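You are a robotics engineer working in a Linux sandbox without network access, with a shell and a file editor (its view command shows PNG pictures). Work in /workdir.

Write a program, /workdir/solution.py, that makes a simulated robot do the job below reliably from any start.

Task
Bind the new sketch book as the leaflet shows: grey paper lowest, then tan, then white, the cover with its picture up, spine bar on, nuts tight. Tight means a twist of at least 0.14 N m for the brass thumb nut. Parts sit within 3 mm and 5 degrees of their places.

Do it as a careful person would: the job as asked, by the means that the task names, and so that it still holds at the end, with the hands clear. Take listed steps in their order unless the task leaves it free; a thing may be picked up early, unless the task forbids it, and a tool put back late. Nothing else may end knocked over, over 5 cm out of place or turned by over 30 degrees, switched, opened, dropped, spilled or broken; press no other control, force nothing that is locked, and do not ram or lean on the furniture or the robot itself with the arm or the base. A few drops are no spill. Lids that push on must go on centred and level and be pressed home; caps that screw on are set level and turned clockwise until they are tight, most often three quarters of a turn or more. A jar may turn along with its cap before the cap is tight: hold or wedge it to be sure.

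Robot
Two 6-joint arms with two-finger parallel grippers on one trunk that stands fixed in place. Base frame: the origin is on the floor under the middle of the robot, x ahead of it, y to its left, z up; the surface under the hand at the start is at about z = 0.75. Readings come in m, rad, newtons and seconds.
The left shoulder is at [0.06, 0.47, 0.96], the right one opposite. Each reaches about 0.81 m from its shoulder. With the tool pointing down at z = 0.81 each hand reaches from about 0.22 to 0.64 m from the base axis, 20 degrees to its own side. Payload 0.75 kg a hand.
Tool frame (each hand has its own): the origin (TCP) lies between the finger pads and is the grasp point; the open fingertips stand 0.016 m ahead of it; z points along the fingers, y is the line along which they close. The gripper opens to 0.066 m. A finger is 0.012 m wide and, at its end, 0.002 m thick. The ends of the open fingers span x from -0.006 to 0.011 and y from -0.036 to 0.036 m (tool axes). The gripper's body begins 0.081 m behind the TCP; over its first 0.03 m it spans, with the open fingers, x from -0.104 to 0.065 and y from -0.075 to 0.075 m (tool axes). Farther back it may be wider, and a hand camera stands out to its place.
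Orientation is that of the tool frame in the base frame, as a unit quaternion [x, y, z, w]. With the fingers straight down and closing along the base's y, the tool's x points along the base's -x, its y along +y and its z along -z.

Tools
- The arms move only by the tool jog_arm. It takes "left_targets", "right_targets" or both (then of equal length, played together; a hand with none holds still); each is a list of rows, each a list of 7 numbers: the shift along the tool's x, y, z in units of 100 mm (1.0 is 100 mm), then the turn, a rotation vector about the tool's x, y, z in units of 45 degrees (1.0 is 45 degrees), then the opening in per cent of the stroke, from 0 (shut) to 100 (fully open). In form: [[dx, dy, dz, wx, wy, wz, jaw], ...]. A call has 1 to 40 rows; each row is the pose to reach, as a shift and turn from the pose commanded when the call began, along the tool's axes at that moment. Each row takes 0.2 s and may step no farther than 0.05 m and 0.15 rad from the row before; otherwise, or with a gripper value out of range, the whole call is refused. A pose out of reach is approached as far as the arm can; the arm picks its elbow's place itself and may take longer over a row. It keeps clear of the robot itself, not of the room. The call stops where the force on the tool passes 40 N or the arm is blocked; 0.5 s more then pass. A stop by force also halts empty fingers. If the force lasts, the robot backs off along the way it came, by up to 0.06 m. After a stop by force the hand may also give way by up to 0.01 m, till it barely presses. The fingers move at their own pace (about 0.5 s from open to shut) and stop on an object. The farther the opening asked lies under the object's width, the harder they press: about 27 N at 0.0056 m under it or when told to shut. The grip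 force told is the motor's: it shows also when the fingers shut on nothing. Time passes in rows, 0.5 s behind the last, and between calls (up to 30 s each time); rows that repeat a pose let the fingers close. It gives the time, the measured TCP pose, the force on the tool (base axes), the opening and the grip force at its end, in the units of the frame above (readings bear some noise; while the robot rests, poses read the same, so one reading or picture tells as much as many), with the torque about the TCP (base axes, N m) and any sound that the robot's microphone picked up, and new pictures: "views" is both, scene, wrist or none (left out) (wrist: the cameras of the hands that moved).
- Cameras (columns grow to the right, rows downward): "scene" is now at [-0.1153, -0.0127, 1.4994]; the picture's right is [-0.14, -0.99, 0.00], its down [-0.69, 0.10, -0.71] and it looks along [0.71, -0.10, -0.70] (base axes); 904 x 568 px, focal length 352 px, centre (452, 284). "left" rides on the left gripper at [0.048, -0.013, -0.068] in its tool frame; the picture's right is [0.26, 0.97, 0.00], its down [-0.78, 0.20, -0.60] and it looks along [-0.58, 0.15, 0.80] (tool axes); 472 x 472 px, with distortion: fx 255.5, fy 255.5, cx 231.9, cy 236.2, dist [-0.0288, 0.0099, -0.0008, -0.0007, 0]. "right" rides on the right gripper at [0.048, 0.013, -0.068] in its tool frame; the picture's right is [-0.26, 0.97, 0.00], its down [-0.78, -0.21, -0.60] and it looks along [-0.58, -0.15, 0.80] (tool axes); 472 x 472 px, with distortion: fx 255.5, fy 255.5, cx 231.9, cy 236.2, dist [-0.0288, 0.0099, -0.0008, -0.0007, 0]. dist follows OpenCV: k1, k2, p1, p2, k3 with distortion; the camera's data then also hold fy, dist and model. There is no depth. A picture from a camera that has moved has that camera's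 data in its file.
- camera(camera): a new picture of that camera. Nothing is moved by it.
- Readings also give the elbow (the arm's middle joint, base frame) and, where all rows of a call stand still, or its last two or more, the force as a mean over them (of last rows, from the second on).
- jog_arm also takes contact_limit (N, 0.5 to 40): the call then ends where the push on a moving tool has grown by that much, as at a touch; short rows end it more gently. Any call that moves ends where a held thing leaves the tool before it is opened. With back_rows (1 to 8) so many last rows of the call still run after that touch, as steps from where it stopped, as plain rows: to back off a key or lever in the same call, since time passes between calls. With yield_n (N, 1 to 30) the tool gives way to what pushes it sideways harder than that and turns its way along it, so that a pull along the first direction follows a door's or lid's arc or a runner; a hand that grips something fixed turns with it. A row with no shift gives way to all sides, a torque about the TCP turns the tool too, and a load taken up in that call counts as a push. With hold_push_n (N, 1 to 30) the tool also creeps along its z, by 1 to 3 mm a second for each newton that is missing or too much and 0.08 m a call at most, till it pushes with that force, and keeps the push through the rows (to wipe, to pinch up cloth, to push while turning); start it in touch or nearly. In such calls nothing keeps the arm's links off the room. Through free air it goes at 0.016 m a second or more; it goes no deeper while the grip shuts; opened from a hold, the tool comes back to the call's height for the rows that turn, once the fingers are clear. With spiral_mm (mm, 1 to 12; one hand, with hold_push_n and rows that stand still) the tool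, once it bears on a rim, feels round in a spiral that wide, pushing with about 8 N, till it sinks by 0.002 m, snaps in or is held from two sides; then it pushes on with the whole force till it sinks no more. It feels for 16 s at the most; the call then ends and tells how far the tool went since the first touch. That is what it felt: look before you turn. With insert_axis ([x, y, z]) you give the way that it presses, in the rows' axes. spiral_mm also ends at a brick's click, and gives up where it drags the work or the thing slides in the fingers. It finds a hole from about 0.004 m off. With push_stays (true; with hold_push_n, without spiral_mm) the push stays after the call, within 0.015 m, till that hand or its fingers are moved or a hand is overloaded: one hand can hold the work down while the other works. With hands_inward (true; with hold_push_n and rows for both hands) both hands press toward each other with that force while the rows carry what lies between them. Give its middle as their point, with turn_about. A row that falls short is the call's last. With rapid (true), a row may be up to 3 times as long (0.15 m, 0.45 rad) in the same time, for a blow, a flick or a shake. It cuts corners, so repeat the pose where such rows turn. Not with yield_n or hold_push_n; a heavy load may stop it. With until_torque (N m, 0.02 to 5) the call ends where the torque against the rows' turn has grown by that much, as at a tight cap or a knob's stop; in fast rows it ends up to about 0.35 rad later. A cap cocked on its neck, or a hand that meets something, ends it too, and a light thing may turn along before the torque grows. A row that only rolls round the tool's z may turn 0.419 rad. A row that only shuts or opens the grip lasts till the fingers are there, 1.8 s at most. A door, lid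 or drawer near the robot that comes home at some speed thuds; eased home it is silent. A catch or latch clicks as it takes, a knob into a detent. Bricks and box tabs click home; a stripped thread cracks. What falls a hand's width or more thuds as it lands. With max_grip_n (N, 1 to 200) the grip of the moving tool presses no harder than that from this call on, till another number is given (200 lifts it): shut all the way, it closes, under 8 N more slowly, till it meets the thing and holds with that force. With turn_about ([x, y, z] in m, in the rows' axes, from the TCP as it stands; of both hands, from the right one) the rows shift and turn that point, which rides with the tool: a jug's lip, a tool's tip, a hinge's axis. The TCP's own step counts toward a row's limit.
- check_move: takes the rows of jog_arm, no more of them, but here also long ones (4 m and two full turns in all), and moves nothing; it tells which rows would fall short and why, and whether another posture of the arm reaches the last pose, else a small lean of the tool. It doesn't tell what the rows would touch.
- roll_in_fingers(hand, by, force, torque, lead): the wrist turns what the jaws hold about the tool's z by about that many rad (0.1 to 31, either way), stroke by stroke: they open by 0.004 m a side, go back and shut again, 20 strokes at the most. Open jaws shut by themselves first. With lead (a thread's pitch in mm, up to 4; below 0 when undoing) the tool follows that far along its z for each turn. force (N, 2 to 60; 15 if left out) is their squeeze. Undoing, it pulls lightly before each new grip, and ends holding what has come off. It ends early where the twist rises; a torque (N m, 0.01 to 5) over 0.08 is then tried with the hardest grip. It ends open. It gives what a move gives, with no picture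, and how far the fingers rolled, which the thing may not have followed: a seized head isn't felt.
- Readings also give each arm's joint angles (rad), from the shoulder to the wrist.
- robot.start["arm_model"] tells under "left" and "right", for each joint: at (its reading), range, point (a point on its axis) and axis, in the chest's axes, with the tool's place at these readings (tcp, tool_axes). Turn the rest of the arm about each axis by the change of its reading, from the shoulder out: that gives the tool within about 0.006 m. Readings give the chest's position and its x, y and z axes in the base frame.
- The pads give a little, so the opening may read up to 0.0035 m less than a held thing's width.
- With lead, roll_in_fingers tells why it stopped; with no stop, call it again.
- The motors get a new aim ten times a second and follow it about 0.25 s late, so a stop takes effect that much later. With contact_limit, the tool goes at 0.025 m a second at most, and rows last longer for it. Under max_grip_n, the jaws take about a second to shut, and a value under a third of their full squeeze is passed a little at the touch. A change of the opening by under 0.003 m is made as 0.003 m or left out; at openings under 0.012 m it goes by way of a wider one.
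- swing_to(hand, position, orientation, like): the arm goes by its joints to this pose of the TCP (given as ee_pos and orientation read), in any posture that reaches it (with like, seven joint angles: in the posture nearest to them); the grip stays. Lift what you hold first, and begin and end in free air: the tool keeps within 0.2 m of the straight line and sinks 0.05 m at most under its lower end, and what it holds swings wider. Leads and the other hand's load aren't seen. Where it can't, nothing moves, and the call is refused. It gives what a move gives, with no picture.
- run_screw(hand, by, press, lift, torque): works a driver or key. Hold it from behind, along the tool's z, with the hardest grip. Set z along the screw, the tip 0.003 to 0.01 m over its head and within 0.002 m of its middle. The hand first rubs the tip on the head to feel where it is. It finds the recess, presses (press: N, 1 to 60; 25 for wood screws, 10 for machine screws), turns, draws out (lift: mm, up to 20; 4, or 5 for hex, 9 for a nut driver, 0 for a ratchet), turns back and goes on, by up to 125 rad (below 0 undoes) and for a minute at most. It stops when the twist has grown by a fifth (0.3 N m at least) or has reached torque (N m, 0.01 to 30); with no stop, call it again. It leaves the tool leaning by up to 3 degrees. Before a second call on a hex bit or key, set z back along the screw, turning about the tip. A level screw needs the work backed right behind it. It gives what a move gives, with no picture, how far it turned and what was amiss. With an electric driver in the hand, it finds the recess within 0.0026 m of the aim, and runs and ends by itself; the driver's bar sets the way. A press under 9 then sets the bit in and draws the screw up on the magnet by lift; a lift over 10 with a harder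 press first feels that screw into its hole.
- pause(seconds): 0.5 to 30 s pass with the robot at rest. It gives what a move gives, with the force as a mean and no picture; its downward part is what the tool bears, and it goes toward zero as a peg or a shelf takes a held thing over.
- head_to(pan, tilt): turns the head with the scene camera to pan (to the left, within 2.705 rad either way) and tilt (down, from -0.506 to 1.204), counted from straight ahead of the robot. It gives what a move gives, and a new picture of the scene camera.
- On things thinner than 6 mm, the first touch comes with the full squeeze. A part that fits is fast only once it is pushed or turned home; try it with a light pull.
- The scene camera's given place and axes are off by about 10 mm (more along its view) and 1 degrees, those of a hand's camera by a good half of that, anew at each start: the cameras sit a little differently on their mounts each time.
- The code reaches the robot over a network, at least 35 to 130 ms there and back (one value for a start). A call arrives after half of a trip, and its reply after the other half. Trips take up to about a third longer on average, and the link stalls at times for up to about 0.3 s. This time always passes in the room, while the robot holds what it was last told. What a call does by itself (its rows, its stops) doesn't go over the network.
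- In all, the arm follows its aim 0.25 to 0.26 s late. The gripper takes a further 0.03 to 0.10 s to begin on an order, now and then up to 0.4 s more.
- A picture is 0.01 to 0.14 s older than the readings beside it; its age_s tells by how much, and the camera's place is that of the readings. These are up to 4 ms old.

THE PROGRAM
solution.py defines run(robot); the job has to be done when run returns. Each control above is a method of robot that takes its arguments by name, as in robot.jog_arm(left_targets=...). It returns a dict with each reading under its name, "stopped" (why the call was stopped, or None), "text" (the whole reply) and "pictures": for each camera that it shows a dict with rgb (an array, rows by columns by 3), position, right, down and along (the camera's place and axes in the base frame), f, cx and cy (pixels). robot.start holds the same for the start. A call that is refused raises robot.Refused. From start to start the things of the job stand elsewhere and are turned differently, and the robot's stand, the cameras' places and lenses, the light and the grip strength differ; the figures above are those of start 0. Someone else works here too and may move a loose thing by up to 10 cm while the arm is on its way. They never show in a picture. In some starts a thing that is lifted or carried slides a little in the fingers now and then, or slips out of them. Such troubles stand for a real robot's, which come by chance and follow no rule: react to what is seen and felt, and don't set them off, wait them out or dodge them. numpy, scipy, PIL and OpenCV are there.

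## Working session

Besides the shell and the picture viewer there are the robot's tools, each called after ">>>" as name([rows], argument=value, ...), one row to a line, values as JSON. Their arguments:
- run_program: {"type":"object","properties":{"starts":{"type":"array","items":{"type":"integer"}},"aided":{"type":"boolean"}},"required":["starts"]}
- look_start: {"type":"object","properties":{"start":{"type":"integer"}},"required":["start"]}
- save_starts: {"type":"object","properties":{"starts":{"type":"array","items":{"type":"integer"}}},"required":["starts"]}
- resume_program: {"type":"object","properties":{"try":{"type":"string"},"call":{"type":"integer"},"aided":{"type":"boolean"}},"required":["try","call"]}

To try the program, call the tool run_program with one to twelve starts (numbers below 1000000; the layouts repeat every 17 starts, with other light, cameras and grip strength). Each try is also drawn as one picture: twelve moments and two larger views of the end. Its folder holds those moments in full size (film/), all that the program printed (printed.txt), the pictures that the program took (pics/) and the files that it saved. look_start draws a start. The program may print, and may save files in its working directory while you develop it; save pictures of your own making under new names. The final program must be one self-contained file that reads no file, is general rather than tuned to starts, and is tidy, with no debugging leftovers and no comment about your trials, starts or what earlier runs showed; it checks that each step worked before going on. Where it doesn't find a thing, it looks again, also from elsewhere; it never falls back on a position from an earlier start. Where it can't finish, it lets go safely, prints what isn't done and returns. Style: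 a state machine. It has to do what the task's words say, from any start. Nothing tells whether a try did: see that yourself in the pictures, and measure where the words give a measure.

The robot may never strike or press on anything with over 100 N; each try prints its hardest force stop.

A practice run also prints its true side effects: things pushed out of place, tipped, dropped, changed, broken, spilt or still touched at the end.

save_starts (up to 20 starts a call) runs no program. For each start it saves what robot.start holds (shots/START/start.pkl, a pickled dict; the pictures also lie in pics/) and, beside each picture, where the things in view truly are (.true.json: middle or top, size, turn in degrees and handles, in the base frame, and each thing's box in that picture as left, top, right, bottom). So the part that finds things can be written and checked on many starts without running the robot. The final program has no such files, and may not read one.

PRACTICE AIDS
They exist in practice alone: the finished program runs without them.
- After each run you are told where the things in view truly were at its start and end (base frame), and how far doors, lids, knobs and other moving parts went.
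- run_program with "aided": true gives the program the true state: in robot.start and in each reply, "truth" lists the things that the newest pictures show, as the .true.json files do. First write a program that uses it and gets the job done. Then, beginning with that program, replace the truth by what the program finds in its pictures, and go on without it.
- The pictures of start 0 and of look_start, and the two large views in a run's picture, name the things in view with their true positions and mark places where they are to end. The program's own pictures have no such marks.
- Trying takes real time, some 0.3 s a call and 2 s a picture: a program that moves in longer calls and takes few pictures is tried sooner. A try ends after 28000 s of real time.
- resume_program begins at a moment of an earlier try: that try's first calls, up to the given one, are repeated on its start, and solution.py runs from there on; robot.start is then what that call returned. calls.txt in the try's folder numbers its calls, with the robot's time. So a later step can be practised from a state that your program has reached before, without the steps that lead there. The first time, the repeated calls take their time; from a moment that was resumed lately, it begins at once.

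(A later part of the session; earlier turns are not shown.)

```bash
cd /workdir && sed -n 961,1420p solution.py
```

```text
def find_nut(view, scenery, guess, doubt=0.002, degrees=0, samples=0):
    """Fits a nut that may have shifted and turned on what it lies on."""
    sigma = adjoint(pose(R=guess[:3, :3].T)) @ spread([doubt, doubt, 0.0007], [0, 0, degrees])
    return find(view, NUT, scenery, guess, sigma, samples, 3)


def shows_hole(view, T):
    """Whether the underside of a nut at T is dark in its middle."""
    a = np.arange(0, 2 * math.pi, 0.5)
    middle, ring = (view.colours(view.project(apply(inv(view.pose) @ T, np.c_[r * np.cos(a), r * np.sin(a), 0 * a - 0.006])))
                    for r in (0.001, 0.005))
    return np.median(middle[:, 0]) < 0.6 * np.percentile(ring[:, 0], 30)


def resting_nut(sights, scenery):
    """A nut's pose from two sights of it, each a picture and a spot; None where they disagree."""
    eyes = np.array([view.pose[:3, 3] for view, _ in sights])
    rays = unit(np.array([spot for _, spot in sights]) - eyes)
    nearest = eyes + np.linalg.lstsq((rays * [[1], [-1]]).T, eyes[1] - eyes[0], rcond=None)[0][:, None] * rays
    middle = nearest.mean(0)
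    floors = ground(scenery, middle[:2] + 0.004 * np.array([[0, 0], [1, 0], [-1, 0], [0, 1], [0, -1]]))
    floor = floors[np.abs(middle[2] - 0.008 - floors).argmin()]
    if norm(nearest[0] - nearest[1]) > 0.005 or abs(middle[2] - 0.008 - floor) > 0.012:
        return None
    options = []
    for tilt, height in NUT_RESTS.items():
        starts = eyes + rays * (floor + height - eyes[:, 2:]) / rays[:, 2:]
        for way in range(0, 360, 30) if tilt % 180 else [0]:
            fits = [find_nut(view, scenery, shifted(*p) @ turned(Z, way) @ turned(Y, tilt), 0.002, 10 * bool(tilt % 180))
                    for (view, _), p in zip(sights, starts)]
            merit = np.mean([fit.merit for fit in fits]) + 0.03 * (tilt == 0)
            if tilt == 180:
                merit += 0.8 * np.mean([shows_hole(view, fit.place) for (view, _), fit in zip(sights, fits)]) - 0.3
            options.append((merit, pose(np.mean([fit.place[:3, 3] for fit in fits], 0),
                                        upright(sum(fit.place[:3, :3] for fit in fits)))))
    merit, T = max(options, key=lambda option: option[0])
    return T if merit > 0.45 else None


def read_rack(view, scenery):
    """Which plate stands in which slot, by the colours of their near edges: name -> pose. None if that isn't plain."""
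    colours = []
    for y in SLOTS_Y:
        fit, part = max(((find(view, [part.solid], scenery, part.in_rack(y), RACK_PLAY, 300), part) for part in PLATES),
                        key=lambda pair: pair[0].merit)
        edge = np.linspace([-part.size[0] / 2, -0.16, part.size[2] / 2], [-part.size[0] / 2, -0.04, part.size[2] / 2], 30)
        pixels = view.project(apply(inv(view.pose) @ fit.place, edge))
        if fit.share < 0.3 or view.shows(pixels).sum() < 5:
            return None
        colours.append(np.median(view.colours(pixels)[view.shows(pixels)], 0))
    brightness, _, yellow = np.array(colours).T
    tan = np.argmax(yellow / (brightness + 30))
    cover, grey, white = (slot for slot in np.argsort(brightness) if slot != tan)
    if brightness[white] < 1.15 * brightness[grey] or brightness[grey] < 1.3 * brightness[cover]:
        return None
    return {part.name: part.in_rack(SLOTS_Y[slot]) for part, slot in zip(PLATES, (grey, tan, white, cover))}


def shows_colour(view, scenery, colour, rather_than):
    """Whether the top of the book is more like one colour than like another, next to the posts."""
    plan = Plan(view, scenery, 0.001)
    beside = plan.shown & (np.abs(plan.PLACES - [0, POST_Y - 0.02]) < [0.05, 0.012]).all(2)
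    if not beside.any():
        return False
    seen = np.median(plan.rgb[beside], 0)
    return norm(OPPONENT @ np.log(seen / colour)) < norm(OPPONENT @ np.log(seen / rather_than))


def shows_picture(view, cover):
    """Whether the cover at a pose has its light picture on the side that is seen."""
    grid = np.stack(np.meshgrid(np.linspace(-0.025, 0.025, 7), np.linspace(-0.004, 0.004, 3), [0.003]), -1).reshape(-1, 3)
    picture, margin = (np.median(view.colours(view.project(apply(inv(view.pose) @ cover @ shifted(y=y), grid)))[:, 0])
                       for y in (-0.06, -0.025))
    return picture > 1.5 * margin


def nut_on_post(view, scenery, guess, doubt, least):
    """The pose of an upright nut near a guess; None if less than a share of it shows there."""
    fit = find(view, NUT, scenery, guess, spread([doubt, doubt, 0.002], 0), 600, 3)
    a = np.arange(0, 2 * math.pi, 0.3)
    top = apply(inv(view.pose) @ fit.place, np.c_[0.007 * np.cos(a), 0.007 * np.sin(a), 0 * a + 0.006])
    brass = np.median(brassiness(matt_colours(view, view.project(top[None]))))
    return fit.place if fit.share > least and brass > 0.12 and norm((fit.place - guess)[:2, 3]) < 0.006 else None


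# ------------------------------------------------------------------ the work

SEATED_Z, ON_TIP_Z = 0.0596, 0.0643    # of a nut's middle, when it is about to bear on the bar and when it is just set on


class Bench:
    """What is known of the work: where things are, and how far the book has got."""

    def __init__(self):
        self.book = np.eye(4)      # the back cover's pose
        self.rack = {part.name: part.in_rack(y) for part, y in zip(PLATES, SLOTS_Y)}    # the plates that stand there
        self.stack = [BACK_COVER]  # the book's parts so far, lowest first, in the book's frame
        self.spots = []            # where loose nuts were last seen
        self.heights = {}          # posts that bear a nut: x -> the nut's height
        self.firm = Counter()      # post -> strokes in which its nut has taken the full twist
        self.post = None           # the post that is being worked on

    @property
    def part(self):
        """The flat part that comes next; None when all are on."""
        return (*PARTS, None)[len(self.stack) - 1]

    @property
    def stack_z(self):
        return BACK_Z + sum(part.size[2] for part in PARTS[:len(self.stack) - 1])

    @property
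    def free_posts(self):
        return [x for x in POST_X if x not in self.heights]

    def on_post(self, x, height):
        return self.book @ shifted(x, POST_Y, height)

    # ---- solids in the book's frame

    def tips(self):
        return posts(max(self.stack_z, TIP_Z - 0.012), TIP_Z - 0.0005, self.free_posts)

    def picture(self):
        """The cover's picture, once the cover lies on the book."""
        return [PICTURE.at(cover.place @ inv(COVER.solid.place)) for cover in self.stack[len(PLATES):len(PLATES) + 1]]

    def nuts(self):
        """The nuts on the posts that aren't being worked on."""
        return [solid.at(shifted(x, POST_Y, z)) for x, z in self.heights.items() if x != self.post for solid in NUT]

    def surface(self):
        """What shows of the book from above and can't swivel on the posts unseen."""
        return self.stack[-1:] + self.tips() + (self.picture() if self.part else self.nuts())

    # ---- solids in the board's frame

    def rack_solids(self, but=None):
        return [part.solid.at(self.rack[part.name]) for part in PLATES if part.name in self.rack and part is not but]

    def movable(self, but=None):
        book = self.stack + self.picture() + posts(BACK_Z, TIP_Z - 0.001) + self.nuts()
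        return placed(self.book, book) + self.rack_solids(but)

    def scenery(self, but=None):
        return BOARD + SURROUNDINGS + self.movable(but)

    def obstacles(self, but=None):
        """The scenery with the loose nuts, but for the one at a place."""
        others = [p for p in self.spots if but is None or norm(p[:2] - but[:2]) > 0.015]
        return self.scenery() + [Solid(pose(p), (0.022, 0.022, 0.022), BRASS, True) for p in others]

    def off_ground(self, T, width, gap=0.002):
        """The tool's pose T, raised as far as the fingertips need to stay off what is under them."""
        tips = apply(T, np.vstack([finger.corners[:2] for w in (width, min(width, 0.02)) for finger in Finger.pair(w)]))
        return shifted(z=max(0, (ground(self.scenery(), tips[:, :2]) + gap - tips[:, 2]).max())) @ T

    def hidden(self, spot, eye):
        """The share of a nut at a spot that the scenery hides from an eye."""
        rays = spot + 0.009 * np.array([X, -X, Y, -Y]) - 0.002 * Z - eye
        return np.mean(cast(placed(pose(-eye), self.scenery()), rays, Z)[0] < 1)

    # ---- measuring; `extra` are further solids in the picture

    def bearings(self, hand, samples=600, extra=(), landmarks=(), trust_book=True):
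        """A picture from a hand, which also corrects the hand's idea of where it is."""
        view, book = hand.look(), placed(self.book, self.surface()) if trust_book else []
        hand.learn_place(view, BOARD + book + list(landmarks), SURROUNDINGS + self.movable() + list(extra), samples)
        return view

    def loose_nuts(self, view):
        """Where a picture shows nuts that aren't on the posts."""
        return [p for p in spot_nuts(view, self.scenery())
                if all(norm(p[:2] - self.on_post(x, 0)[:2, 3]) > (0.011 if x in self.heights else 0.005) for x in POST_X)]

    def fit_book(self, view, model, others, searches, play, spacing):
        """The best fit of some of the book's solids in ever wider searches. But for some play, it can slide along y only."""
        others, fits = BOARD + SURROUNDINGS + self.rack_solids() + others, []
        for doubt, samples in searches:
            sigma = adjoint(shifted(0, POST_Y)) @ spread([0.001 * play, doubt, 0], [0, 0, 0.5 * play])
            fits.append(find(view, model, others, self.book, sigma, samples, spacing))
            if fits[-1].share > 0.6:
                break
        return max(fits, key=lambda fit: fit.merit)

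    def find_book(self, view, extra=(), play=1.0):
        """Measures the book's pose by its top and its posts."""
        others = placed(self.book, self.stack[:-1]) + list(extra)
        fit = self.fit_book(view, self.surface(), others, ((0.002, 600), (0.015, 3000)), play, 5)
        if fit.share > 0.3:
            self.book = fit.place

    def find_posts(self, view, extra=()):
        """Measures the book's pose by the tips of its posts."""
        others = placed(self.book, self.stack) + list(extra)
        fit = self.fit_book(view, self.tips(), others, ((0.001, 300), (0.005, 2000)), 0.75, 3)
        if fit.share > 0.4:
            self.book = fit.place

# ------------------------------------------------------------------ the job

TABLE_HEIGHT = 0.75
TRAVEL_X, TRAVEL_Z = 0.08, 0.11
HEAD_POSES = ((0.0, 0.9), (-0.15, 0.8), (0.15, 1.0))
WATCH = shifted(0.005, 0.085, 0.14) @ turned(Z, -90) @ turned(Y, -15) @ DOWN       # the left hand over the posts
SIDE_VIEW = shifted(-0.002, 0.155, 0.085) @ turned(Z, -90) @ turned(Y, -20) @ DOWN
LOOKOUTS = ((-0.13, 0.20, 0.22, 0), (0, 0.22, 0.22, 0), (-0.02, 0.11, 0.15, -40), (-0.08, 0.36, 0.22, 0),
            (-0.12, 0.06, 0.22, -60), (0.08, 0.32, 0.20, -20), (0.06, 0.10, 0.17, -70), (-0.05, 0.30, 0.25, 90))
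CLEARINGS = ((-0.09, 0.24), (-0.08, 0.17), (-0.02, 0.255), (0.06, 0.24))
OVER_BOOK = shifted(z=0.11) @ turned(X, -40)      # a plate on its way to the posts
FINGERTIPS = shifted(-0.0043, 0, -0.016)      # the tool's pose from the middle of its fingertips
THREAD_TILT = 10                  # of a plate on the posts, which keeps the gripper's body off the board
LIFT = 0.265                      # takes a plate over its neighbours even if it has slid down in the fingers
NUT_OPENING, STROKE_OPENING, BAR_OPENING = 0.034, 0.030, 0.042
NUT_WIDTH, THREAD_PITCH, GRIP_Z, HOVER = 0.0198, 0.0008, 0.0588, 0.022
BOOK_PLAY = 0.0025                # how far the book may slide out of its jig before it is drawn back
STAY, PRESS = (0.5, 0.8), (1.15, 1.3)    # for Hand.lean_down
LONG_STROKE, HARD_STROKE = 5.4, 1.8      # rad
TIGHT_TWIST, FULL_TWIST = 0.17, 0.25     # readings, which include some 0.03 N m of the wrist's friction
MOST_STATES, MOST_TROUBLES, MOST_STROKES = 400, 25, 16


class Job(Bench):
    """The state machine. Each state is a method that returns the next one, or raises Trouble."""

    def __init__(self, robot):
        super().__init__()
        self.link = Link(robot)
        self.left, self.right = Hand(self.link, "left"), Hand(self.link, "right")
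        self.surveyed = False
        self.held = None           # the tool's pose in the frame of what it holds
        self.loose = None          # the pose of the thing that is to be picked up
        self.strokes = Counter()   # post -> hard strokes made on its nut
        self.troubles = 0

    @property
    def carrier(self):
        """The hand whose turn it is."""
        return self.right if self.part in PLATES else self.left

    @property
    def change(self):
        """From -1 to 1 and different after each trouble, so that no try is repeated exactly."""
        return math.sin(2 * self.troubles)

    @property
    def slid(self):
        """Whether a plate is so far from its place in the fingers that the gripper's motor could meet those in the rack."""
        return self.part in PLATES and norm((self.held - self.part.hold)[:2, 3]) > 0.018

    def run(self):
        state = self.find_board
        for count in itertools.count():
            try:
                state = state()
            except Trouble as trouble:
                print(f"{state.__name__}: {trouble}")
                self.troubles += 1
                state = self.recover
            if state is None:
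                return
            if count > MOST_STATES or self.troubles > MOST_TROUBLES:
                state = self.give_up

    # ---- the left hand's ways

    def travel(self, T, opening=0):
        """Takes the left hand to T. It turns and changes its opening where it is clear of the book and the leaflet."""
        hand = self.left
        up, over = (shifted(z=max(0, TRAVEL_Z - U[2, 3])) @ U for U in (hand.tool, T))
        start, end = (shifted(min(0, TRAVEL_X - U[0, 3])) @ U for U in (up, over))
        if norm(start - hand.tool) > 0.01:
            hand.withdraw(up, start, step=0.025)
        hand.opening = opening
        hand.swing(end)
        if norm(end - T) > 0:
            hand.move(over, T, step=0.025)

    def watch_from(self, T):
        """Takes the open left hand to T, unless it is there."""
        if norm(to_twist(inv(self.left.tool) @ T)) > 0.02:
            self.travel(T, STROKE)
            self.left.settle(T, 0.003)

    def lookouts(self):
        """Pictures of the board from one place after another."""
        for x, y, z, way in LOOKOUTS:
            self.travel(self.left.within_reach(shifted(x, y, z) @ turned(Z, way) @ DOWN), STROKE)
            yield self.bearings(self.left, 2000)

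    def choose(self, options, width, but=None, onward=()):
        """The cheapest of (cost, pose) options at which the left hand has room, also on its way there and on; or None."""
        hand, obstacles = self.left, self.obstacles(but)
        for _, wanted in sorted(options, key=lambda option: option[0]):
            if hand.stretch(wanted) < REACH:
                T = self.off_ground(wanted, width)
                way = (T, T @ shifted(z=-0.035), shifted(z=0.035) @ T, *(shift @ T for shift in onward))
                if norm(T - wanted) < 0.006 and all(hand.fits(U, obstacles, width) for U in way):
                    return T
        return None

    def nudge(self, start, way, but=None):
        """Moves the left hand's shut fingertips from a point along a way, flat side first. Returns whether they had room."""
        hand = self.left
        poses = (pose(start) @ turned(Z, hand.outwards(start) + turn) @ turned(Y, -pitch) @ turned(Z, roll) @ DOWN @ FINGERTIPS
                 for pitch in range(0, 51, 5) for turn in range(-60, 61, 10) for roll in range(-160, 181, 20))
        options = ((lean(T @ DOWN) - 30 * abs(T[:2, 1] @ unit(way[:2])), T) for T in poses)
        T = self.choose(options, 0, but, [shifted(*s * way[:2]) for s in (0.3, 0.6, 1)])
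        if T is None:
            return False
        self.travel(T @ shifted(z=-0.03))
        self.bearings(hand, 1000)
        hand.move(T, step=0.01)
        hand.settle(T, 0.0015)
        hand.move(pose(way) @ T, step=0.004)
        hand.withdraw(hand.tool @ shifted(z=-0.03))
        return True

    # ---- states: getting to know the place

    def find_board(self):
        self.surveyed = False
        for hand, side in ((self.left, 1), (self.right, -1)):
            hand.start_afresh()
            hand.withdraw(shifted(z=max(0, 1.06 - hand.tool[2, 3])) @ hand.tool, step=0.035)
            hand.opening = STROKE
            hand.go([hand.solve(shifted(0.32, 0.58 * side, 1.06) @ DOWN)])
        pan, tilt = HEAD_POSES[self.troubles % len(HEAD_POSES)]
        self.link.call("head_to", pan=pan, tilt=tilt)
        view = self.link.view("scene")
        guess = shifted(0.475, 0, TABLE_HEIGHT - TABLE_Z)
        fit = find(view, BOARD + self.stack[-1:], placed(guess, SURROUNDINGS + self.stack[:-1]), guess,
                   spread([0.05, 0.07, 0.01], [1, 1, 4]), 8000, 3)
        if fit.share < 0.45:
            raise Trouble("the board with the jig isn't found")
        eye = view.pose[:3, 3]
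        middle = eye + rot(np.cross(fit.place[:3, 2], Z)) @ (fit.place[:3, 3] - eye)
        for hand in (self.left, self.right):
            hand.board = level(pose(middle, fit.place[:3, :3]), TABLE_HEIGHT - TABLE_Z)
            if not hand.learn_seat(hand.look(), [block((-2, 2), (-2, 2), (-0.1, TABLE_Z), TABLE.colour)]):
                raise Trouble(f"the {hand.side} camera doesn't see its fingers")
        return self.survey

    def survey(self):
        """Lets each hand learn its errors from several pictures of the board."""
        rounds = {self.right: (shifted(-0.14, -0.14, 0.28) @ turned(Y, -15),
                               shifted(-0.12, -0.12, 0.28) @ turned(Z, 50) @ turned(Y, -10), shifted(-0.14, -0.27, 0.28)),
                  self.left: (shifted(-0.13, 0.20, 0.22), shifted(0, 0.22, 0.22), shifted(-0.02, 0.11, 0.15) @ turned(Z, -40))}
        for hand, poses in rounds.items():
            seen = 0
            for T in poses:
                hand.move(hand.within_reach(T @ DOWN))
                self.bearings(hand, 4000)
                seen += not hand.lost
            if seen < 2:
                raise Trouble(f"the {hand.side} camera doesn't find the board")
        return self.study_rack if len(self.rack) == len(PLATES) else self.take_up

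    def study_rack(self):
        hand = self.right
        for x, y, z in ((-0.14, -0.27, 0.28), (-0.17, -0.29, 0.25), (-0.17, -0.24, 0.25)):
            hand.move(hand.within_reach(shifted(x, y, z) @ DOWN))
            rack = read_rack(self.bearings(hand, 4000), BOARD + SURROUNDINGS)
            if rack:
                self.rack = rack
                return self.take_up
        raise Trouble("the papers and the cover aren't told apart in the rack")

    def take_up(self):
        """Takes the work up with empty hands, by what is left to do."""
        self.surveyed = True
        if self.part is None:
            return self.check_posts
        return self.take_plate if self.part.name in self.rack else self.check_part

    # ---- states: the papers and the cover

    def grasp_plate(self, place, offset=np.eye(4)):
        hand, part = self.right, self.part
        hand.move(place @ part.hold @ offset, step=0.015)
        hand.settle(place @ part.hold @ offset, 0.002)
        hand.grip(0)
        if not hand.holds(part.size[2]):
            raise Trouble(f"the {part.name} isn't between the fingers")
        self.held = inv(place) @ hand.tool

    def take_plate(self):
        """Lifts the next plate out of the rack."""
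        hand, part = self.right, self.part
        self.watch_from(WATCH)
        before = self.rack[part.name] @ part.hold @ shifted(z=-0.05)
        above = hand.solve(shifted(z=0.10) @ before, WRIST_UP)
        if above is None:
            raise Trouble(f"the {part.name} is out of reach")
        hand.opening = 0.030
        hand.go([above])
        hand.move(before)
        hand.settle(before, 0.003)
        view = self.bearings(hand, 2000, landmarks=self.rack_solids())
        for play, samples in ((RACK_PLAY, 600), (spread([0.015, 0.003, 0.004], [2, 2, 2]), 5000)):
            fit = find(view, [part.solid], self.scenery(but=part), self.rack[part.name], play, samples)
            if fit.share > 0.6:
                break
        if hand.lost or fit.share < 0.4:
            raise Trouble(f"the {part.name} isn't seen in the rack")
        self.grasp_plate(fit.place)
        hand.move(shifted(z=0.04) @ fit.place @ part.hold, step=0.01)
        hand.move(shifted(z=LIFT) @ fit.place @ part.hold, step=0.025)
        if not hand.holds(part.size[2]):
            raise Trouble(f"the {part.name} has left the fingers")
        return self.carry_plate

    def retake_plate(self):
        """Takes a plate again that hangs on the tip of a post, with its near edge in the air."""
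        hand, offset = self.right, shifted(z=0.015 - self.part.grip[0]) @ turned(X, 4)
        before = self.loose @ self.part.hold @ offset @ shifted(z=-0.045)
        hand.opening = 0.015
        hand.move(shifted(z=0.05) @ before, before)
        hand.settle(before, 0.0015)
        self.grasp_plate(self.loose, offset)
        return self.thread_part

    def regrip_plate(self):
        """Stands a plate that has slid on the board beside the book, and moves the loosened fingers back to their place."""
        hand, standing = self.right, shifted(-0.01, 0, -RACK_Z) @ self.part.in_rack(-0.14)
        above = shifted(z=0.065) @ standing
        hand.move(OVER_BOOK @ self.held, above @ self.held, shifted(z=0.02) @ standing @ self.held, step=0.02)
        self.watch_part(wide=True)
        hand.lower(shifted(z=-0.001) @ standing @ self.held, 0.002)
        hand.grip(0.012)
        self.grasp_plate(standing)
        hand.move(above @ self.held, OVER_BOOK @ self.held, step=0.02)
        return self.bring_plate

    def watch_part(self, wide=False):
        """The pose of the held plate or bar as the left hand's camera sees it. It may have slid in the fingers."""
        hand, part = self.carrier, self.part
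        if not hand.holds(part.size[1 if part is BAR else 2]):
            raise Trouble(f"the {part.name} has left the fingers")
        guess, fingers = hand.tool @ inv(self.held), placed(hand.tool, Finger.pair(hand.width))
        view = self.bearings(self.left, 600 * (hand is self.left), fingers + [part.solid.at(guess)])
        guess, fingers = hand.tool @ inv(self.held), placed(hand.tool, Finger.pair(hand.width))
        search = functools.partial(find, view, [part.solid], self.scenery(but=part) + fingers)
        fit = Fit(guess) if wide else search(guess, spread(0.002, 1))
        for slide, turn, samples in ((0.012, 8, 12000), (0.03, 12, 30000)):
            if fit.share < 0.6:
                rough = search(guess, adjoint(self.held) @ spread([slide, 0.003, slide], [2.5, turn, 2.5]), samples)
                hole_by_hole = [search(rough.place @ shifted(x), spread(0.003, 1.5)) for x in POST_X]
                fit = max(fit, rough, *hole_by_hole, key=lambda fit: fit.share * fit.count)
        if fit.share < 0.5:
            raise Trouble(f"the {part.name} isn't seen in the hand")
        self.held = inv(fit.place) @ hand.tool
        return fit.place

    def carry_plate(self):
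        self.rack.pop(self.part.name, None)
        self.right.move(shifted(-0.01, -0.12, LIFT) @ turned(X, -70) @ self.held, OVER_BOOK @ self.held, step=0.025)
        return self.bring_plate
```

```bash
cd /workdir && sed -n 1421,1890p solution.py
```

```text
    def bring_plate(self):
        """Measures the book and the plate over it, and brings the holes near the posts."""
        plate = [self.part.solid.at(OVER_BOOK)]
        self.find_book(self.bearings(self.left, 600, plate, trust_book=False), plate)
        self.watch_part(wide=True)
        if self.slid:
            return self.regrip_plate
        self.right.move(self.book @ shifted(0, 0.05, 0.085) @ turned(X, -15) @ self.held, step=0.015)
        return self.thread_part

    def thread_part(self):
        """Steers the three holes onto the posts. Where the part stays on their tips, it tries a little to the side."""
        hand, aside, stalls = self.carrier, np.zeros(3), 0
        tilt, aim = turned(X, 0 if self.part is BAR else -THREAD_TILT), 0.005
        for _ in range(40):
            holes = apply(inv(self.book) @ self.watch_part(), np.outer(POST_X, X)) - [[x, POST_Y, TIP_Z] for x in POST_X]
            high = holes[:, 2].max()
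            if high < -0.005:
                return self.release_bar if self.part is BAR else self.release_plate
            if self.slid:
                raise Trouble(f"the {self.part.name} has slid in the fingers, or the board has moved")
            if aim < -0.003 and high > -0.002:
                stalls += 1
                aside = rot(Z * 2.4 * stalls) @ X * 0.0008 * math.sqrt(stalls // 2)
            miss = norm((holes - aside)[:, :2], axis=1).max()
            if miss < 0.0015 or high < -0.002:
                aim = max(high - 0.005, -0.008)
            else:
                aim = 0.004 if miss > 0.003 else min(max(high, 0.001), 0.003)
            hand.move(self.on_post(0, TIP_Z + aim) @ pose(aside) @ tilt @ self.held, step=0.01)
        raise Trouble(f"the {self.part.name} doesn't go onto the posts")

    def release_plate(self):
        """Opens as far as the lower finger stays off the stack, and draws the fingers out sideways.

        The cover lies so high that it would tip off a post that way, so the fingers leave it over its free end.
        """
        hand = self.right
        over = (hand.tool @ shifted(z=0.016))[:2, 3] + np.array(COVER.size[:2]) / 2
        hand.grip(np.clip(2 * (hand.tool[2, 3] - self.stack_z - 0.5 * over[0]), 0.018, STROKE), rows=4)
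        self.held = None
        out = (shifted(y=-over[1] - 0.025) if self.part is COVER else shifted(x=-over[0] - 0.018)) @ hand.tool
        hand.move(out, step=0.008)
        hand.withdraw(shifted(-0.01, 0, 0.05) @ out, shifted(-0.01, 0, 0.22) @ out @ turned(Z, -45), step=0.035)
        return self.check_part

    def wipe_plate(self):
        """Wipes a plate that has swivelled onto the jig's rim back into its place."""
        here, there = (apply(T, [0, -0.08, self.part.size[2]]) for T in (self.loose, self.on_post(0, self.stack_z)))
        self.nudge(here, np.array([np.clip(3 * (there[0] - here[0]), -0.006, 0.006), -0.004, -0.007]))
        raise Trouble(f"the {self.part.name} had to be wiped into its place")

    def check_part(self):
        """Looks whether the part lies flat in its place."""
        part = self.part
        for T in (WATCH, SIDE_VIEW, shifted(-0.03, 0, 0.04) @ WATCH):
            self.watch_from(T)
            lying = [part.solid.at(self.on_post(0, self.stack_z))]
            view = self.bearings(self.left, 600 * (part is BAR), lying, trust_book=False)
            self.find_posts(view, lying)
            seat = self.on_post(0, self.stack_z)
            fit = find(view, [part.solid], self.scenery(), seat, spread([0.001, 0.002, 0.004], [2, 2, 1]))
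            miss = inv(seat) @ fit.place
            if part in PLATES and not shows_colour(view, self.scenery() + lying, part.colour, self.stack[-1].colour):
                continue
            if fit.share > 0.6 and norm(miss[:2, 3]) < 0.003 and abs(miss[2, 3]) < 0.0025 and lean(miss) < 1.3 + (part is BAR):
                break
            if fit.share > 0.7 and part in PLATES and miss[2, 3] > 0.001:
                self.loose = fit.place
                return self.retake_plate if (miss @ part.hold)[2, 3] > 0.014 else self.wipe_plate
        else:
            if part is BAR:
                return self.find_bar
            raise Trouble(f"the {part.name} doesn't lie in its place")
        fit = find(view, [part.solid], self.scenery(), seat, spread([0.0007, 0.0007, 0], [0, 0, 0.7]), 0)
        if part is COVER and not shows_picture(view, fit.place):
            print("The cover's picture isn't up.")
            return self.give_up
        self.stack.append(part.solid.at(inv(self.book) @ fit.place))
        return self.take_plate if self.part in PLATES else self.find_bar if self.part else self.find_nuts

    # ---- states: the spine bar

    def find_bar(self):
        self.right.go([np.r_[0.2, self.right.angles[1:]]])
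        for view in self.lookouts():
            self.spots, self.loose = self.loose_nuts(view), spot_bar(view, self.scenery())
            if self.loose is not None:
                return self.take_bar
        raise Trouble("the spine bar isn't found")

    def take_bar(self):
        hand, options = self.left, []
        for end, pitch in itertools.product((0, 180), range(-35, 30, 5)):
            hold = turned(Y, pitch) @ DOWN @ shifted(-0.004, 0, -0.014)
            if hand.stretch(self.on_post(0, TIP_Z + 0.02) @ hold) < REACH:
                bar = self.loose @ turned(Z, end)
                options.append((abs(pitch + 10 + 10 * self.change) + abs(heading(bar)), bar @ hold))
        grasp = self.choose(options, BAR_OPENING)
        if grasp is None:
            raise Trouble("the hand has no room to take the spine bar")
        bar = self.loose @ turned(Z, 180 * ((inv(self.loose) @ grasp)[0, 0] > 0))
        hold = inv(bar) @ grasp
        self.travel(grasp @ shifted(z=-0.035), BAR_OPENING)
        for back in (0.012, 0):
            view = self.bearings(hand, 1500, [BAR.solid.at(bar)])
            fit = find(view, [BAR.solid], self.scenery(), bar, spread([0.002, 0.002, 0.001], 1))
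            if fit.share < 0.55:
                raise Trouble("the spine bar isn't where it was seen")
            bar = fit.place
            hand.move(bar @ hold @ shifted(z=-back), step=0.015)
        hand.settle(bar @ hold, 0.0015)
        hand.grip(0)
        if not hand.holds(BAR.size[1]):
            raise Trouble("the spine bar isn't between the fingers")
        self.held = inv(bar) @ hand.tool
        return self.carry_bar

    def carry_bar(self):
        self.travel(self.on_post(0, TIP_Z + 0.015) @ self.held)
        self.watch_part(wide=True)
        return self.thread_part

    def release_bar(self):
        hand = self.left
        hand.move(self.on_post(0, self.stack_z + 0.004) @ self.held, step=0.005)
        hand.grip(BAR_OPENING)
        self.held = None
        hand.withdraw(hand.tool @ shifted(z=-0.05))
        return self.check_part

    # ---- states: fetching a nut

    def find_nuts(self):
        self.spots = []
        for count, view in enumerate(self.lookouts()):
            self.spots += [p for p in self.loose_nuts(view) if all(norm(p - q) > 0.02 for q in self.spots)]
            if len(self.spots) >= len(self.free_posts) and count >= self.troubles % 4:
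                break
        if not self.spots:
            raise Trouble("no loose nut is found")
        self.spots.sort(key=lambda p: self.left.stretch(pose(p) @ DOWN))
        self.spots.insert(0, self.spots.pop(self.troubles % len(self.spots)))
        return self.study_nut

    def nut_views(self, spot, turn_wanted, earlier):
        """Poses for a close picture of a nut, cheapest where it is in plain sight from a new side."""
        for turn, height, pitch in itertools.product(range(-120, 121, 15), (0.05, 0.07, 0.09), range(0, -41, -10)):
            T = pose(spot) @ turned(Z, self.left.outwards(spot) + turn) @ turned(Y, pitch) @ DOWN @ shifted(0.035, 0, -height)
            eye = (T @ self.left.mount)[:3, 3]
            if self.left.stretch(T) < REACH and all(norm(np.cross(unit(eye - spot), unit(other - spot))) > 0.3 for other in earlier):
                yield abs(turn - turn_wanted) + 1000 * height + 0.5 * abs(pitch) + 800 * self.hidden(spot, eye), T

    def study_nut(self):
        """Looks at the first loose nut from two sides to see how it lies."""
        hand, sights = self.left, []
        for side in (-1, 1):
            spot, earlier = self.spots[0], [view.pose[:3, 3] for view, _ in sights]
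            T = self.choose(self.nut_views(spot, 55 * side + 30 * self.change, earlier), STROKE, spot)
            if T is None:
                raise Trouble("the hand has no room to look at a nut")
            self.travel(T, STROKE)
            view = self.bearings(hand, 1500)
            self.spots[0] = min(self.loose_nuts(view), key=lambda p: norm(p - spot), default=spot + 1)
            if norm(self.spots[0] - spot) > 0.025:
                raise Trouble("a nut isn't where it was seen")
            sights.append((view, self.spots[0]))
        self.loose = resting_nut(sights, self.scenery())
        if self.loose is None:
            raise Trouble("it isn't plain how a nut lies")
        return self.take_nut

    def over_nut(self, nut, tips):
        """The left tool's pose round a nut with its tips at a height, leaning as far as the arm's reach needs."""
        head = apply(nut, [0, 0, 0.002])
        for pitch in range(30):
            T = (pose(head) @ turned(Z, self.left.outwards(head)) @ turned(Y, -pitch) @ DOWN
                 @ shifted(z=head[2] - tips - 0.016 - 0.0001 * pitch))
            if self.left.stretch(T) < REACH:
                break
        return T

    def nut_grasps(self, slants):
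        """Grasps of the nut, cheapest where it needs the least turning before it can go on the farthest free post."""
        wanted = -lean(self.over_nut(self.on_post(max(self.free_posts), ON_TIP_Z + HOVER), ON_TIP_Z + HOVER) @ DOWN)
        tilt, head = lean(self.loose), apply(self.loose, [0, 0, 0.002])
        outwards, top = self.left.outwards(head), math.atan2(self.loose[1, 2], self.loose[0, 2]) / DEG
        ways = [(top, tilt), (top + 180, -tilt)] if 10 < tilt < 170 else [(outwards + turn, tilt) for turn in range(-170, 171, 10)]
        for (way, tilt), pitch, slant in itertools.product(ways, range(-40, 39, 2), slants):
            cost = 0.03 * abs((way - outwards - 60 * self.change + 180) % 360 - 180) + 10 * abs(slant)
            if abs(tilt) < 10:
                cost += abs(pitch - wanted) + 10 * (pitch > wanted + 0.5)
            else:
                cost += 2 * max(0, abs(pitch - tilt) - 39) + 0.1 * max(abs(pitch), abs(pitch - tilt)) + 3 * (pitch < -20)
            yield cost, pose(head) @ turned(Z, way) @ turned(Y, pitch) @ turned(X, slant) @ DOWN @ shifted(-0.003, 0, -0.012)

    def sight_nut(self):
        """Corrects the loose nut's pose by a picture. Returns whether it shows there."""
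        fit = find_nut(self.bearings(self.left, 1000), self.scenery(), self.loose, samples=300)
        if fit.share > 0.45:
            self.loose = fit.place
        return fit.share > 0.45

    def take_nut(self):
        """Grasps the nut. Where there is little room the fingers take it aslant, and it is set down in the open first."""
        hand = self.left
        for opening, slants in ((NUT_OPENING, [0]), (NUT_WIDTH + 0.008, range(-24, 25, 8))):
            grasp = self.choose(self.nut_grasps(slants), opening, self.loose[:3, 3])
            if grasp is not None:
                break
        else:
            return self.rake_nut
        self.travel(grasp @ shifted(z=-0.03), opening)
        hold = inv(self.loose) @ grasp
        for back in (0.008, 0):
            if not self.sight_nut() and self.hidden(self.loose[:3, 3], hand.camera[:3, 3]) < 0.3:
                raise Trouble("the nut isn't where it was seen")
            hand.move(self.loose @ hold @ shifted(z=-back), step=0.012)
        hand.settle(self.loose @ hold, 0.0013, 5)
        hand.grip(0)
        if not hand.holds(NUT_WIDTH):
            raise Trouble("the nut isn't between the fingers")
        self.sight_nut()
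        self.held = inv(self.loose) @ hand.tool
        del self.spots[0]
        return self.carry_nut if lean(self.loose) < 10 and abs(hold[2, 1]) < 0.1 else self.right_nut

    def rake_nut(self):
        """Rakes a nut out of a corner where it can't be grasped, with the shut fingertips behind it."""
        middle = self.loose[:3, 3]
        ring = np.array([rot(Z * degrees * DEG) @ X for degrees in range(0, 360, 10)])

        def blocked(way):
            swept = np.vstack([middle + s * way + r * ring for s, r in ((0.25, 0.009), (0.5, 0.011), (0.75, 0.015), (1, 0.02))])
            return np.mean(ground(self.obstacles(middle), swept[:, :2]) > middle[2])

        ways = sorted(0.06 * ring, key=lambda way: 2 * blocked(way) + self.left.stretch(pose(middle + way) @ DOWN))
        if any(self.nudge(middle - 0.35 * way - 0.002 * Z, way, middle) for way in ways[:6]):
            raise Trouble("a nut had to be raked out of a corner")
        raise Trouble("the hand has no room to take a nut")

    def right_nut(self):
        """Sets the nut down in the open, as nearly upright as the wrist can turn it."""
        hand, options = self.left, []
        for (x, y), turn, pitch in itertools.product(CLEARINGS, range(-150, 151, 30), range(-40, 39, 2)):
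            spot = np.array([x, y, 0])
            T = pose(spot) @ turned(Z, hand.outwards(spot) + turn) @ turned(Y, pitch) @ DOWN @ shifted(z=-0.012)
            nut = T @ inv(self.held)
            lowest = min(solid.at(nut).lowest() for solid in NUT)
            crowded = any(norm(p[:2] - spot[:2]) < 0.06 for p in self.spots)
            cost = lean(nut) + 0.03 * abs(turn) + 2 * CLEARINGS.index((x, y)) + 100 * crowded
            options.append((cost, shifted(z=max(0.0005 - lowest, 0.005)) @ T))
        T = self.choose(options, NUT_OPENING)
        if T is None:
            raise Trouble("the hand has no room to set a nut down")
        self.travel(shifted(z=0.025) @ T)
        self.bearings(hand, 1000, placed(hand.tool @ inv(self.held), NUT))
        if not hand.holds(NUT_WIDTH):
            raise Trouble("the nut has left the fingers")
        hand.move(shifted(z=0.005) @ T, step=0.01)
        hand.settle(T, 0.0015, 5)
        self.spots.insert(0, (hand.tool @ inv(self.held))[:3, 3])
        hand.grip(NUT_OPENING)
        self.held = None
        hand.withdraw(hand.tool @ shifted(z=-0.03), step=0.012)
        return self.study_nut

    def carry_nut(self):
        """Brings the nut near the farthest free post that it can reach, to where the camera sees all the posts."""
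        hand = self.left
        hold = turned(Z, -heading(self.held @ DOWN)) @ self.held
        for x, turn in itertools.product(sorted(self.free_posts, reverse=True), (0, 150)):
            above = self.on_post(x, ON_TIP_Z + HOVER)
            outwards = hand.outwards(above[:3, 3])
            way = turned(Z, outwards + turn - heading(self.book))
            T = above @ way @ hold
            if hand.stretch(T) < REACH + 0.004 and hand.solve(T) is not None:
                self.post, self.held = x, way @ hold
                self.travel(pose(rot(Z * outwards * DEG) @ [-0.025, 0, 0.025]) @ T)
                return self.seat_nut
        return self.right_nut

    def watch_held_nut(self):
        """A picture and the held nut's pose in it. It may have slid in the fingers."""
        hand = self.left
        if not hand.holds(NUT_WIDTH):
            raise Trouble("the nut has left the fingers")
        view = self.bearings(hand, 400, placed(hand.tool @ inv(self.held), NUT))
        guess = hand.tool @ inv(self.held)
        fit = find(view, NUT, self.scenery(), guess, spread([0.0015, 0.0015, 0.001], 0), 300, 3)
        if fit.share < 0.55:
            sigma = adjoint(self.held) @ spread([0.003, 0.0005, 0.003], [2, 12, 0])
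            wide = find(view, NUT, self.scenery(), guess, sigma, 3000, 3)
            fit = wide if wide.share > fit.share + 0.15 else fit
        if fit.share < 0.4:
            raise Trouble("the nut isn't seen in the fingers")
        self.held = inv(fit.place) @ hand.tool
        return view, fit.place

    def seat_nut(self):
        """Steers the nut onto the tip of its post. A picture tells less of its miss along the line of sight than across it."""
        hand, aim, presses = self.left, 0.008, 0
        view, nut = self.watch_held_nut()
        self.find_posts(view, placed(nut, NUT))
        hand.move(self.on_post(self.post, ON_TIP_Z + HOVER) @ self.held, step=0.015)
        for _ in range(18):
            hand.move(self.on_post(self.post, ON_TIP_Z + aim) @ self.held, step=0.008)
            view, nut = self.watch_held_nut()
            miss, sight = (nut - self.on_post(self.post, ON_TIP_Z))[:3, 3], unit((nut - view.pose)[:3, 3])
            presses += aim < 0
            if aim < 0 and math.hypot(norm(np.cross(miss, sight)), miss @ sight / 2) < min(0.0015 + 0.0001 * presses, 0.0022):
                self.heights[self.post], self.held = ON_TIP_Z, None
                self.leave_nut()
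                return self.turn_nut
            stuck = aim < 0 and presses % 3 == 0
            aim = -0.002 if not stuck and norm(miss[:2]) < (0.004 if miss[2] < 0.003 else 0.0015) else 0.008
        raise Trouble("the nut doesn't go onto its post")

    # ---- states: screwing a nut down

    def leave_nut(self):
        self.left.grip(STROKE_OPENING, 2)
        self.left.withdraw(self.left.tool @ shifted(z=self.left.tool[2, 3] - 0.086), step=0.012)

    def watch_screwed_nut(self):
        """Measures where the book lies. Returns the pose of the nut on its post."""
        height = self.heights[self.post]
        nut = placed(self.on_post(self.post, height), NUT)
        view = self.bearings(self.left, 400, nut, trust_book=False)
        self.find_book(view, nut, play=0)
        seen = nut_on_post(view, self.scenery(), self.on_post(self.post, height), 0.0015, 0.3)
        if seen is None:
            raise Trouble("the nut isn't seen on its post")
        sight = seen[:3, 3] - view.pose[:3, 3]
        return pose(sight * (height - seen[2, 3]) / sight[2]) @ seen

    def grip_nut(self, roll, squeeze, inside):
        """Turns the open hand back to a roll and takes the nut again, so far inside the pads.

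        Until it is surely on the thread, the nut is pressed onto its post.
        """
        hand, height = self.left, self.heights[self.post]
        fresh = height > ON_TIP_Z - THREAD_PITCH
        T = self.over_nut(self.on_post(self.post, height), 0.070)
        if lean(inv(T) @ hand.tool) > 2 or norm((T - hand.tool)[:3, 3]) > 0.01:
            hand.swing(T)
        hand.roll(roll - hand.angles[5])
        T = self.over_nut(self.watch_screwed_nut(), max(GRIP_Z, height - 0.003))
        hand.lower(shifted(y=0.0007) @ T @ turned(Z, heading(inv(T) @ hand.tool)) @ shifted(-inside), 0.0011 if fresh else 0.0015)
        hand.opening = NUT_WIDTH - squeeze
        hand.lean_down(*STAY, rows=2)
        if not hand.holds(NUT_WIDTH, 0.002):
            raise Trouble("the nut on the post isn't between the fingers")
        if fresh:
            hand.lean_down(*PRESS)
        elif self.book[1, 3] < -BOOK_PLAY:
            hand.move(shifted(y=-self.book[1, 3]) @ hand.tool, step=0.005)
            hand.lean_down(*STAY)
            self.book[1, 3] = 0

    def turn_nut(self):
        """One long stroke with a light grip. The last one ends short of where the nut bears on the bar."""
        hand = self.left
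        left_over = (self.heights[self.post] - SEATED_Z) / THREAD_PITCH * 2 * math.pi
        if left_over < HARD_STROKE / 3:
            return self.tighten_nut
        stroke = min(LONG_STROKE, left_over)
        self.grip_nut(-stroke / 2, 0.003, 0.001)
        hand.roll(stroke, 0.3)
        self.heights[self.post] -= stroke / (2 * math.pi) * THREAD_PITCH
        self.leave_nut()
        return self.turn_nut

    def tighten_nut(self):
        """Turns the nut on in small steps with the hardest grip, until the twist is full or the stroke is over.

        A hand that leans also works against the post, which adds to the reading.
        """
        hand, twists = self.left, [0]
        self.grip_nut(-HARD_STROKE / 2, 0.0073, 0.003)
        self.strokes[self.post] += 1
        excess = 0.002 * lean(hand.tool @ DOWN)
        full, tight = FULL_TWIST + 2 * excess, max(TIGHT_TWIST, 0.22 - 0.01 * self.strokes[self.post]) + excess
        while hand.holds(NUT_WIDTH, 0.002) and twists[-1] < full and hand.angles[5] < HARD_STROKE / 2 and len(twists) < 30:
            hand.roll(np.clip((full + 0.03 - twists[-1]) / 2, 0.04, 0.1))
            twists.append(hand.twist)
        self.leave_nut()
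        self.firm[self.post] += int(max(twists) > tight)
        return self.check_posts

    def check_posts(self):
        """Looks from the side which posts bear a nut and how far down it is, and picks what to do next.

        Once all nuts are on, each is tightened again, since its neighbours may have relieved it.
        """
        hand, self.post = self.left, None
        self.travel(self.book @ shifted(y=0.008 * self.change) @ SIDE_VIEW, STROKE)
        view = self.bearings(hand, 1500)
        self.find_book(view)
        reckoned, self.heights = self.heights, {}
        for x in POST_X:
            nut = nut_on_post(view, self.scenery(), self.on_post(x, (SEATED_Z + ON_TIP_Z) / 2), 0.0007, 0.45)
            if nut is not None and nut[2, 3] > reckoned.get(x, 0) + 0.0009 + 0.0001 * self.strokes[x]:
                self.heights[x], self.firm[x] = nut[2, 3], 0
            elif nut is not None or self.firm[x]:
                self.heights[x] = reckoned[x]
        due = [x for x in self.heights if self.firm[x] < (1 if self.free_posts else 2)]
        if not due and not self.free_posts and self.book[1, 3] < -BOOK_PLAY and self.firm[0] < 4:
            due = [0]
        if not due:
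            return self.find_nuts if self.free_posts else self.finish
        self.post = min(due, key=lambda x: (self.firm[x], -x))
        if self.strokes[self.post] >= MOST_STROKES:
            return self.give_up
        self.travel(self.over_nut(self.on_post(self.post, self.heights[self.post]), 0.070), STROKE_OPENING)
        return self.turn_nut

    # ---- states: the end, and mishaps

    def finish(self):
        self.travel(shifted(-0.1, 0.25, 0.25) @ DOWN, STROKE)
        print("The sketch book is bound.")

    def recover(self):
        """Goes on after a trouble, by what the hand holds and whether the hands still know where the board is."""
        if not self.surveyed:
            return self.find_board
        hand, part = self.carrier, self.part
        hand.doubt_board(0.002)
        if self.held is not None and hand.holds(part.size[1 if part is BAR else 2] if part else NUT_WIDTH):
            if part is None and norm((hand.tool @ inv(self.held) - self.on_post(self.post or 0, ON_TIP_Z))[:3, 3]) > 0.004:
                return self.right_nut
            if part:
                hand.withdraw(shifted(z=0.05) @ hand.tool, step=0.01)
                if part is BAR:
                    return self.carry_bar
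                hand.move(OVER_BOOK @ self.held, step=0.015)
                return self.bring_plate
        if self.held is not None or hand.opening < STROKE:
            self.let_go(hand)
        return self.find_board if max(self.left.lost, self.right.lost) > 2 else self.take_up

    def let_go(self, hand):
        """Opens the hand where it is and draws it back."""
        self.held = None
        hand.grip(max(hand.opening, min(STROKE, hand.width + 0.012)))
        hand.withdraw(hand.tool @ shifted(z=-0.05), step=0.015)

    def give_up(self):
        """Lowers what is held onto what lies under it, lets go and tells what isn't done."""
        hand = self.carrier
        try:
            if self.held is not None:
                solids = placed(hand.tool @ inv(self.held), [self.part.solid] if self.part else NUT)
                points = np.vstack([solid.outline(-Z)[0] for solid in solids] + [apply(hand.tool, hand_skin(hand.width))])
                gap = (points[:, 2] - np.maximum(ground(self.scenery(), points[:, :2]), TABLE_Z)).min()
                hand.move(shifted(z=min(0, 0.001 - gap)) @ hand.tool, step=0.01)
            if self.surveyed:
                self.let_go(hand)
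                hand.withdraw(shifted(z=0.08) @ hand.tool)
        except Trouble as trouble:
            print(f"give_up: {trouble}")
        missing = [f"the {part.name} isn't on" for part in PARTS[len(self.stack) - 1:]]
        print("Not done: " + ", ".join(missing + [f"{sum(not self.firm[x] for x in POST_X)} of the nuts aren't tight."]))


def run(robot):
    Job(robot).run()
```

```bash
cd /workdir && cp solution.py dev/pre_wrap.py && rm -rf src_old6 && cp -r src src_old6 && cat dev/ed.py && cat dev/build.py | head -60 && for f in src/*.py; do awk -v f=$f 'length>120 {print f":"NR": "$0}' $f | grep -v "say(\|report(\|# dev"; done
```

```text
import re
def sub(f,a,b,n=1):
    s=open('/workdir/src/'+f).read(); assert s.count(a)>=1,(f,a); assert n!=1 or s.count(a)==1,(f,a,s.count(a)); open('/workdir/src/'+f,'w').write(s.replace(a,b))
def body(f,name,new,indent='    '):
    s=open('/workdir/src/'+f).read()
    m=re.search(r'^%sdef %s\(.*?(?=\n\n%s(def |@|# ----)|\n\n\n|\Z)'%(indent,name,indent),s,re.S|re.M); assert m,name
    open('/workdir/src/'+f,'w').write(s[:m.start()]+new.strip('\n')+('\n' if m.end()==len(s) else '')+s[m.end():])
# builds the clean program
import glob,re,subprocess
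text=''.join(open(f).read() for f in sorted(glob.glob('/workdir/src/[a-y]_*.py')))
lines=[l for l in text.split('\n') if not re.match(r'\s*(say|report)\(',l) and not l.rstrip().endswith('# dev')]
text='\n'.join(lines).replace(' or debug_stop(state)','')
text=re.sub(r'\n{4,}','\n\n\n',text).rstrip('\n')+'\n'
open('/workdir/solution.py','w').write(text)
assert not re.search(r'say\(|report\(|debug|save_state',text)
subprocess.run(['python','/workdir/dev/lint.py','all'])
exec(compile(text,'solution.py','exec'),{'__name__':'__main__'})
print(len(lines),'lines; longest',max(map(len,lines)),'; over 125:',sum(len(l)>125 for l in lines))
src/c_vision.py:247:         fit = Fit(T, np.average(good, weights=edges.weight), int(good.sum()), z @ z, slopes.T @ (slopes * weight[:, None]))
src/d_model.py:21: LEAFLET = Solid(shifted(0.155, -0.035) @ turned(Y, 23.5) @ shifted(0.001, 0, 0.145), (0.002, 0.42, 0.29), (195, 195, 198))
src/d_model.py:116:     points = [a + share * (b - a) for finger in Finger.pair(width) for a, b in itertools.combinations(finger.corners, 2)]
src/d_model.py:117:     for x, y, z in (((-0.025, 0.025), width / 2 + 0.03, (-0.055, -0.045)), ((-0.03, 0.03), width / 2 + 0.04, (-0.081, -0.06)),
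src/e_hand.py:124:         return self.link.now[self.side + "_finger_force"] > 3 and abs(self.width + 0.0007 - width) < min(within, width * 0.6)
src/e_hand.py:263:             self.doubt[self.JOINTS, self.JOINTS] += np.diag(np.minimum(np.abs(chunk[-1] - self.command), 0.1) * 0.02) ** 2
src/e_hand.py:355:         """Sets the commands of two resting joints, in halves of their dead bands, so that the hand doesn't creep upwards."""
src/f_search.py:13:     _, labels, boxes, _ = cv2.connectedComponentsWithStats((rgb > brightest * [0.92, 0.85, 0.2]).all(2).astype(np.uint8))
src/f_search.py:57:     return [np.average(plan.points, (0, 1), (brass * (norm(plan.PLACES - p[:2], axis=2) < 0.018))[..., None].repeat(3, 2))
src/f_search.py:86:     middle, ring = (view.colours(view.project(apply(inv(view.pose) @ T, np.c_[r * np.cos(a), r * np.sin(a), 0 * a - 0.006])))
src/f_search.py:105:             fits = [find_nut(view, scenery, shifted(*p) @ turned(Z, way) @ turned(Y, tilt), 0.002, 10 * bool(tilt % 180))
src/f_search.py:123:         edge = np.linspace([-part.size[0] / 2, -0.16, part.size[2] / 2], [-part.size[0] / 2, -0.04, part.size[2] / 2], 30)
src/f_search.py:150:     grid = np.stack(np.meshgrid(np.linspace(-0.025, 0.025, 7), np.linspace(-0.004, 0.004, 3), [0.003]), -1).reshape(-1, 3)
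src/g_bench.py:3: SEATED_Z, ON_TIP_Z = 0.0596, 0.0643    # of a nut's middle, when it is about to bear on the bar and when it is just set on
src/g_bench.py:90:                 if all(norm(p[:2] - self.on_post(x, 0)[:2, 3]) > (0.011 if x in self.heights else 0.005) for x in POST_X)]
src/g_bench.py:93:         """The best fit of some of the book's solids in ever wider searches. But for some play, it can slide along y only."""
src/h_job.py:49:         """Whether a plate is so far from its place in the fingers that the gripper's motor could meet those in the rack."""
src/h_job.py:95:         """The cheapest of (cost, pose) options at which the left hand has room, also on its way there and on; or None."""
src/h_job.py:106:         """Moves the left hand's shut fingertips from a point along a way, flat side first. Returns whether they had room."""
src/h_job.py:108:         poses = (pose(start) @ turned(Z, hand.outwards(start) + turn) @ turned(Y, -pitch) @ turned(Z, roll) @ DOWN @ FINGERTIPS
src/h_job.py:150:                                shifted(-0.12, -0.12, 0.28) @ turned(Z, 50) @ turned(Y, -10), shifted(-0.14, -0.27, 0.28)),
src/h_job.py:151:                   self.left: (shifted(-0.13, 0.20, 0.22), shifted(0, 0.22, 0.22), shifted(-0.02, 0.11, 0.15) @ turned(Z, -40))}
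src/h_job.py:229:         """Stands a plate that has slid on the board beside the book, and moves the loosened fingers back to their place."""
src/h_job.py:281:             holes = apply(inv(self.book) @ self.watch_part(), np.outer(POST_X, X)) - [[x, POST_Y, TIP_Z] for x in POST_X]
src/h_job.py:333:             if fit.share > 0.6 and norm(miss[:2, 3]) < 0.003 and abs(miss[2, 3]) < 0.0025 and lean(miss) < 1.3 + (part is BAR):
src/h_job.py:419:             T = pose(spot) @ turned(Z, self.left.outwards(spot) + turn) @ turned(Y, pitch) @ DOWN @ shifted(0.035, 0, -height)
src/h_job.py:421:             if self.left.stretch(T) < REACH and all(norm(np.cross(unit(eye - spot), unit(other - spot))) > 0.3 for other in earlier):
src/h_job.py:458:         ways = [(top, tilt), (top + 180, -tilt)] if 10 < tilt < 170 else [(outwards + turn, tilt) for turn in range(-170, 171, 10)]
src/h_job.py:464:                 cost += 2 * max(0, abs(pitch - tilt) - 39) + 0.1 * max(abs(pitch), abs(pitch - tilt)) + 3 * (pitch < -20)
src/h_job.py:465:             yield cost, pose(head) @ turned(Z, way) @ turned(Y, pitch) @ turned(X, slant) @ DOWN @ shifted(-0.003, 0, -0.012)
src/h_job.py:476:         """Grasps the nut. Where there is little room the fingers take it aslant, and it is set down in the open first."""
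src/h_job.py:507:             swept = np.vstack([middle + s * way + r * ring for s, r in ((0.25, 0.009), (0.5, 0.011), (0.75, 0.015), (1, 0.02))])
src/h_job.py:577:         """Steers the nut onto the tip of its post. A picture tells less of its miss along the line of sight than across it."""
src/h_job.py:588:             if aim < 0 and math.hypot(norm(np.cross(miss, sight)), miss @ sight / 2) < min(0.0015 + 0.0001 * presses, 0.0022):
src/h_job.py:627:         hand.lower(shifted(y=0.0007) @ T @ turned(Z, heading(inv(T) @ hand.tool)) @ shifted(-inside), 0.0011 if fresh else 0.0015)
src/h_job.py:666:         while hand.holds(NUT_WIDTH, 0.002) and twists[-1] < full and hand.angles[5] < HARD_STROKE / 2 and len(twists) < 30:
src/h_job.py:716:             if part is None and norm((hand.tool @ inv(self.held) - self.on_post(self.post or 0, ON_TIP_Z))[:3, 3]) > 0.004:
src/h_job.py:740:                 points = np.vstack([solid.outline(-Z)[0] for solid in solids] + [apply(hand.tool, hand_skin(hand.width))])
src/h_job.py:749:         print("Not done: " + ", ".join(missing + [f"{sum(not self.firm[x] for x in POST_X)} of the nuts aren't tight."]))
```

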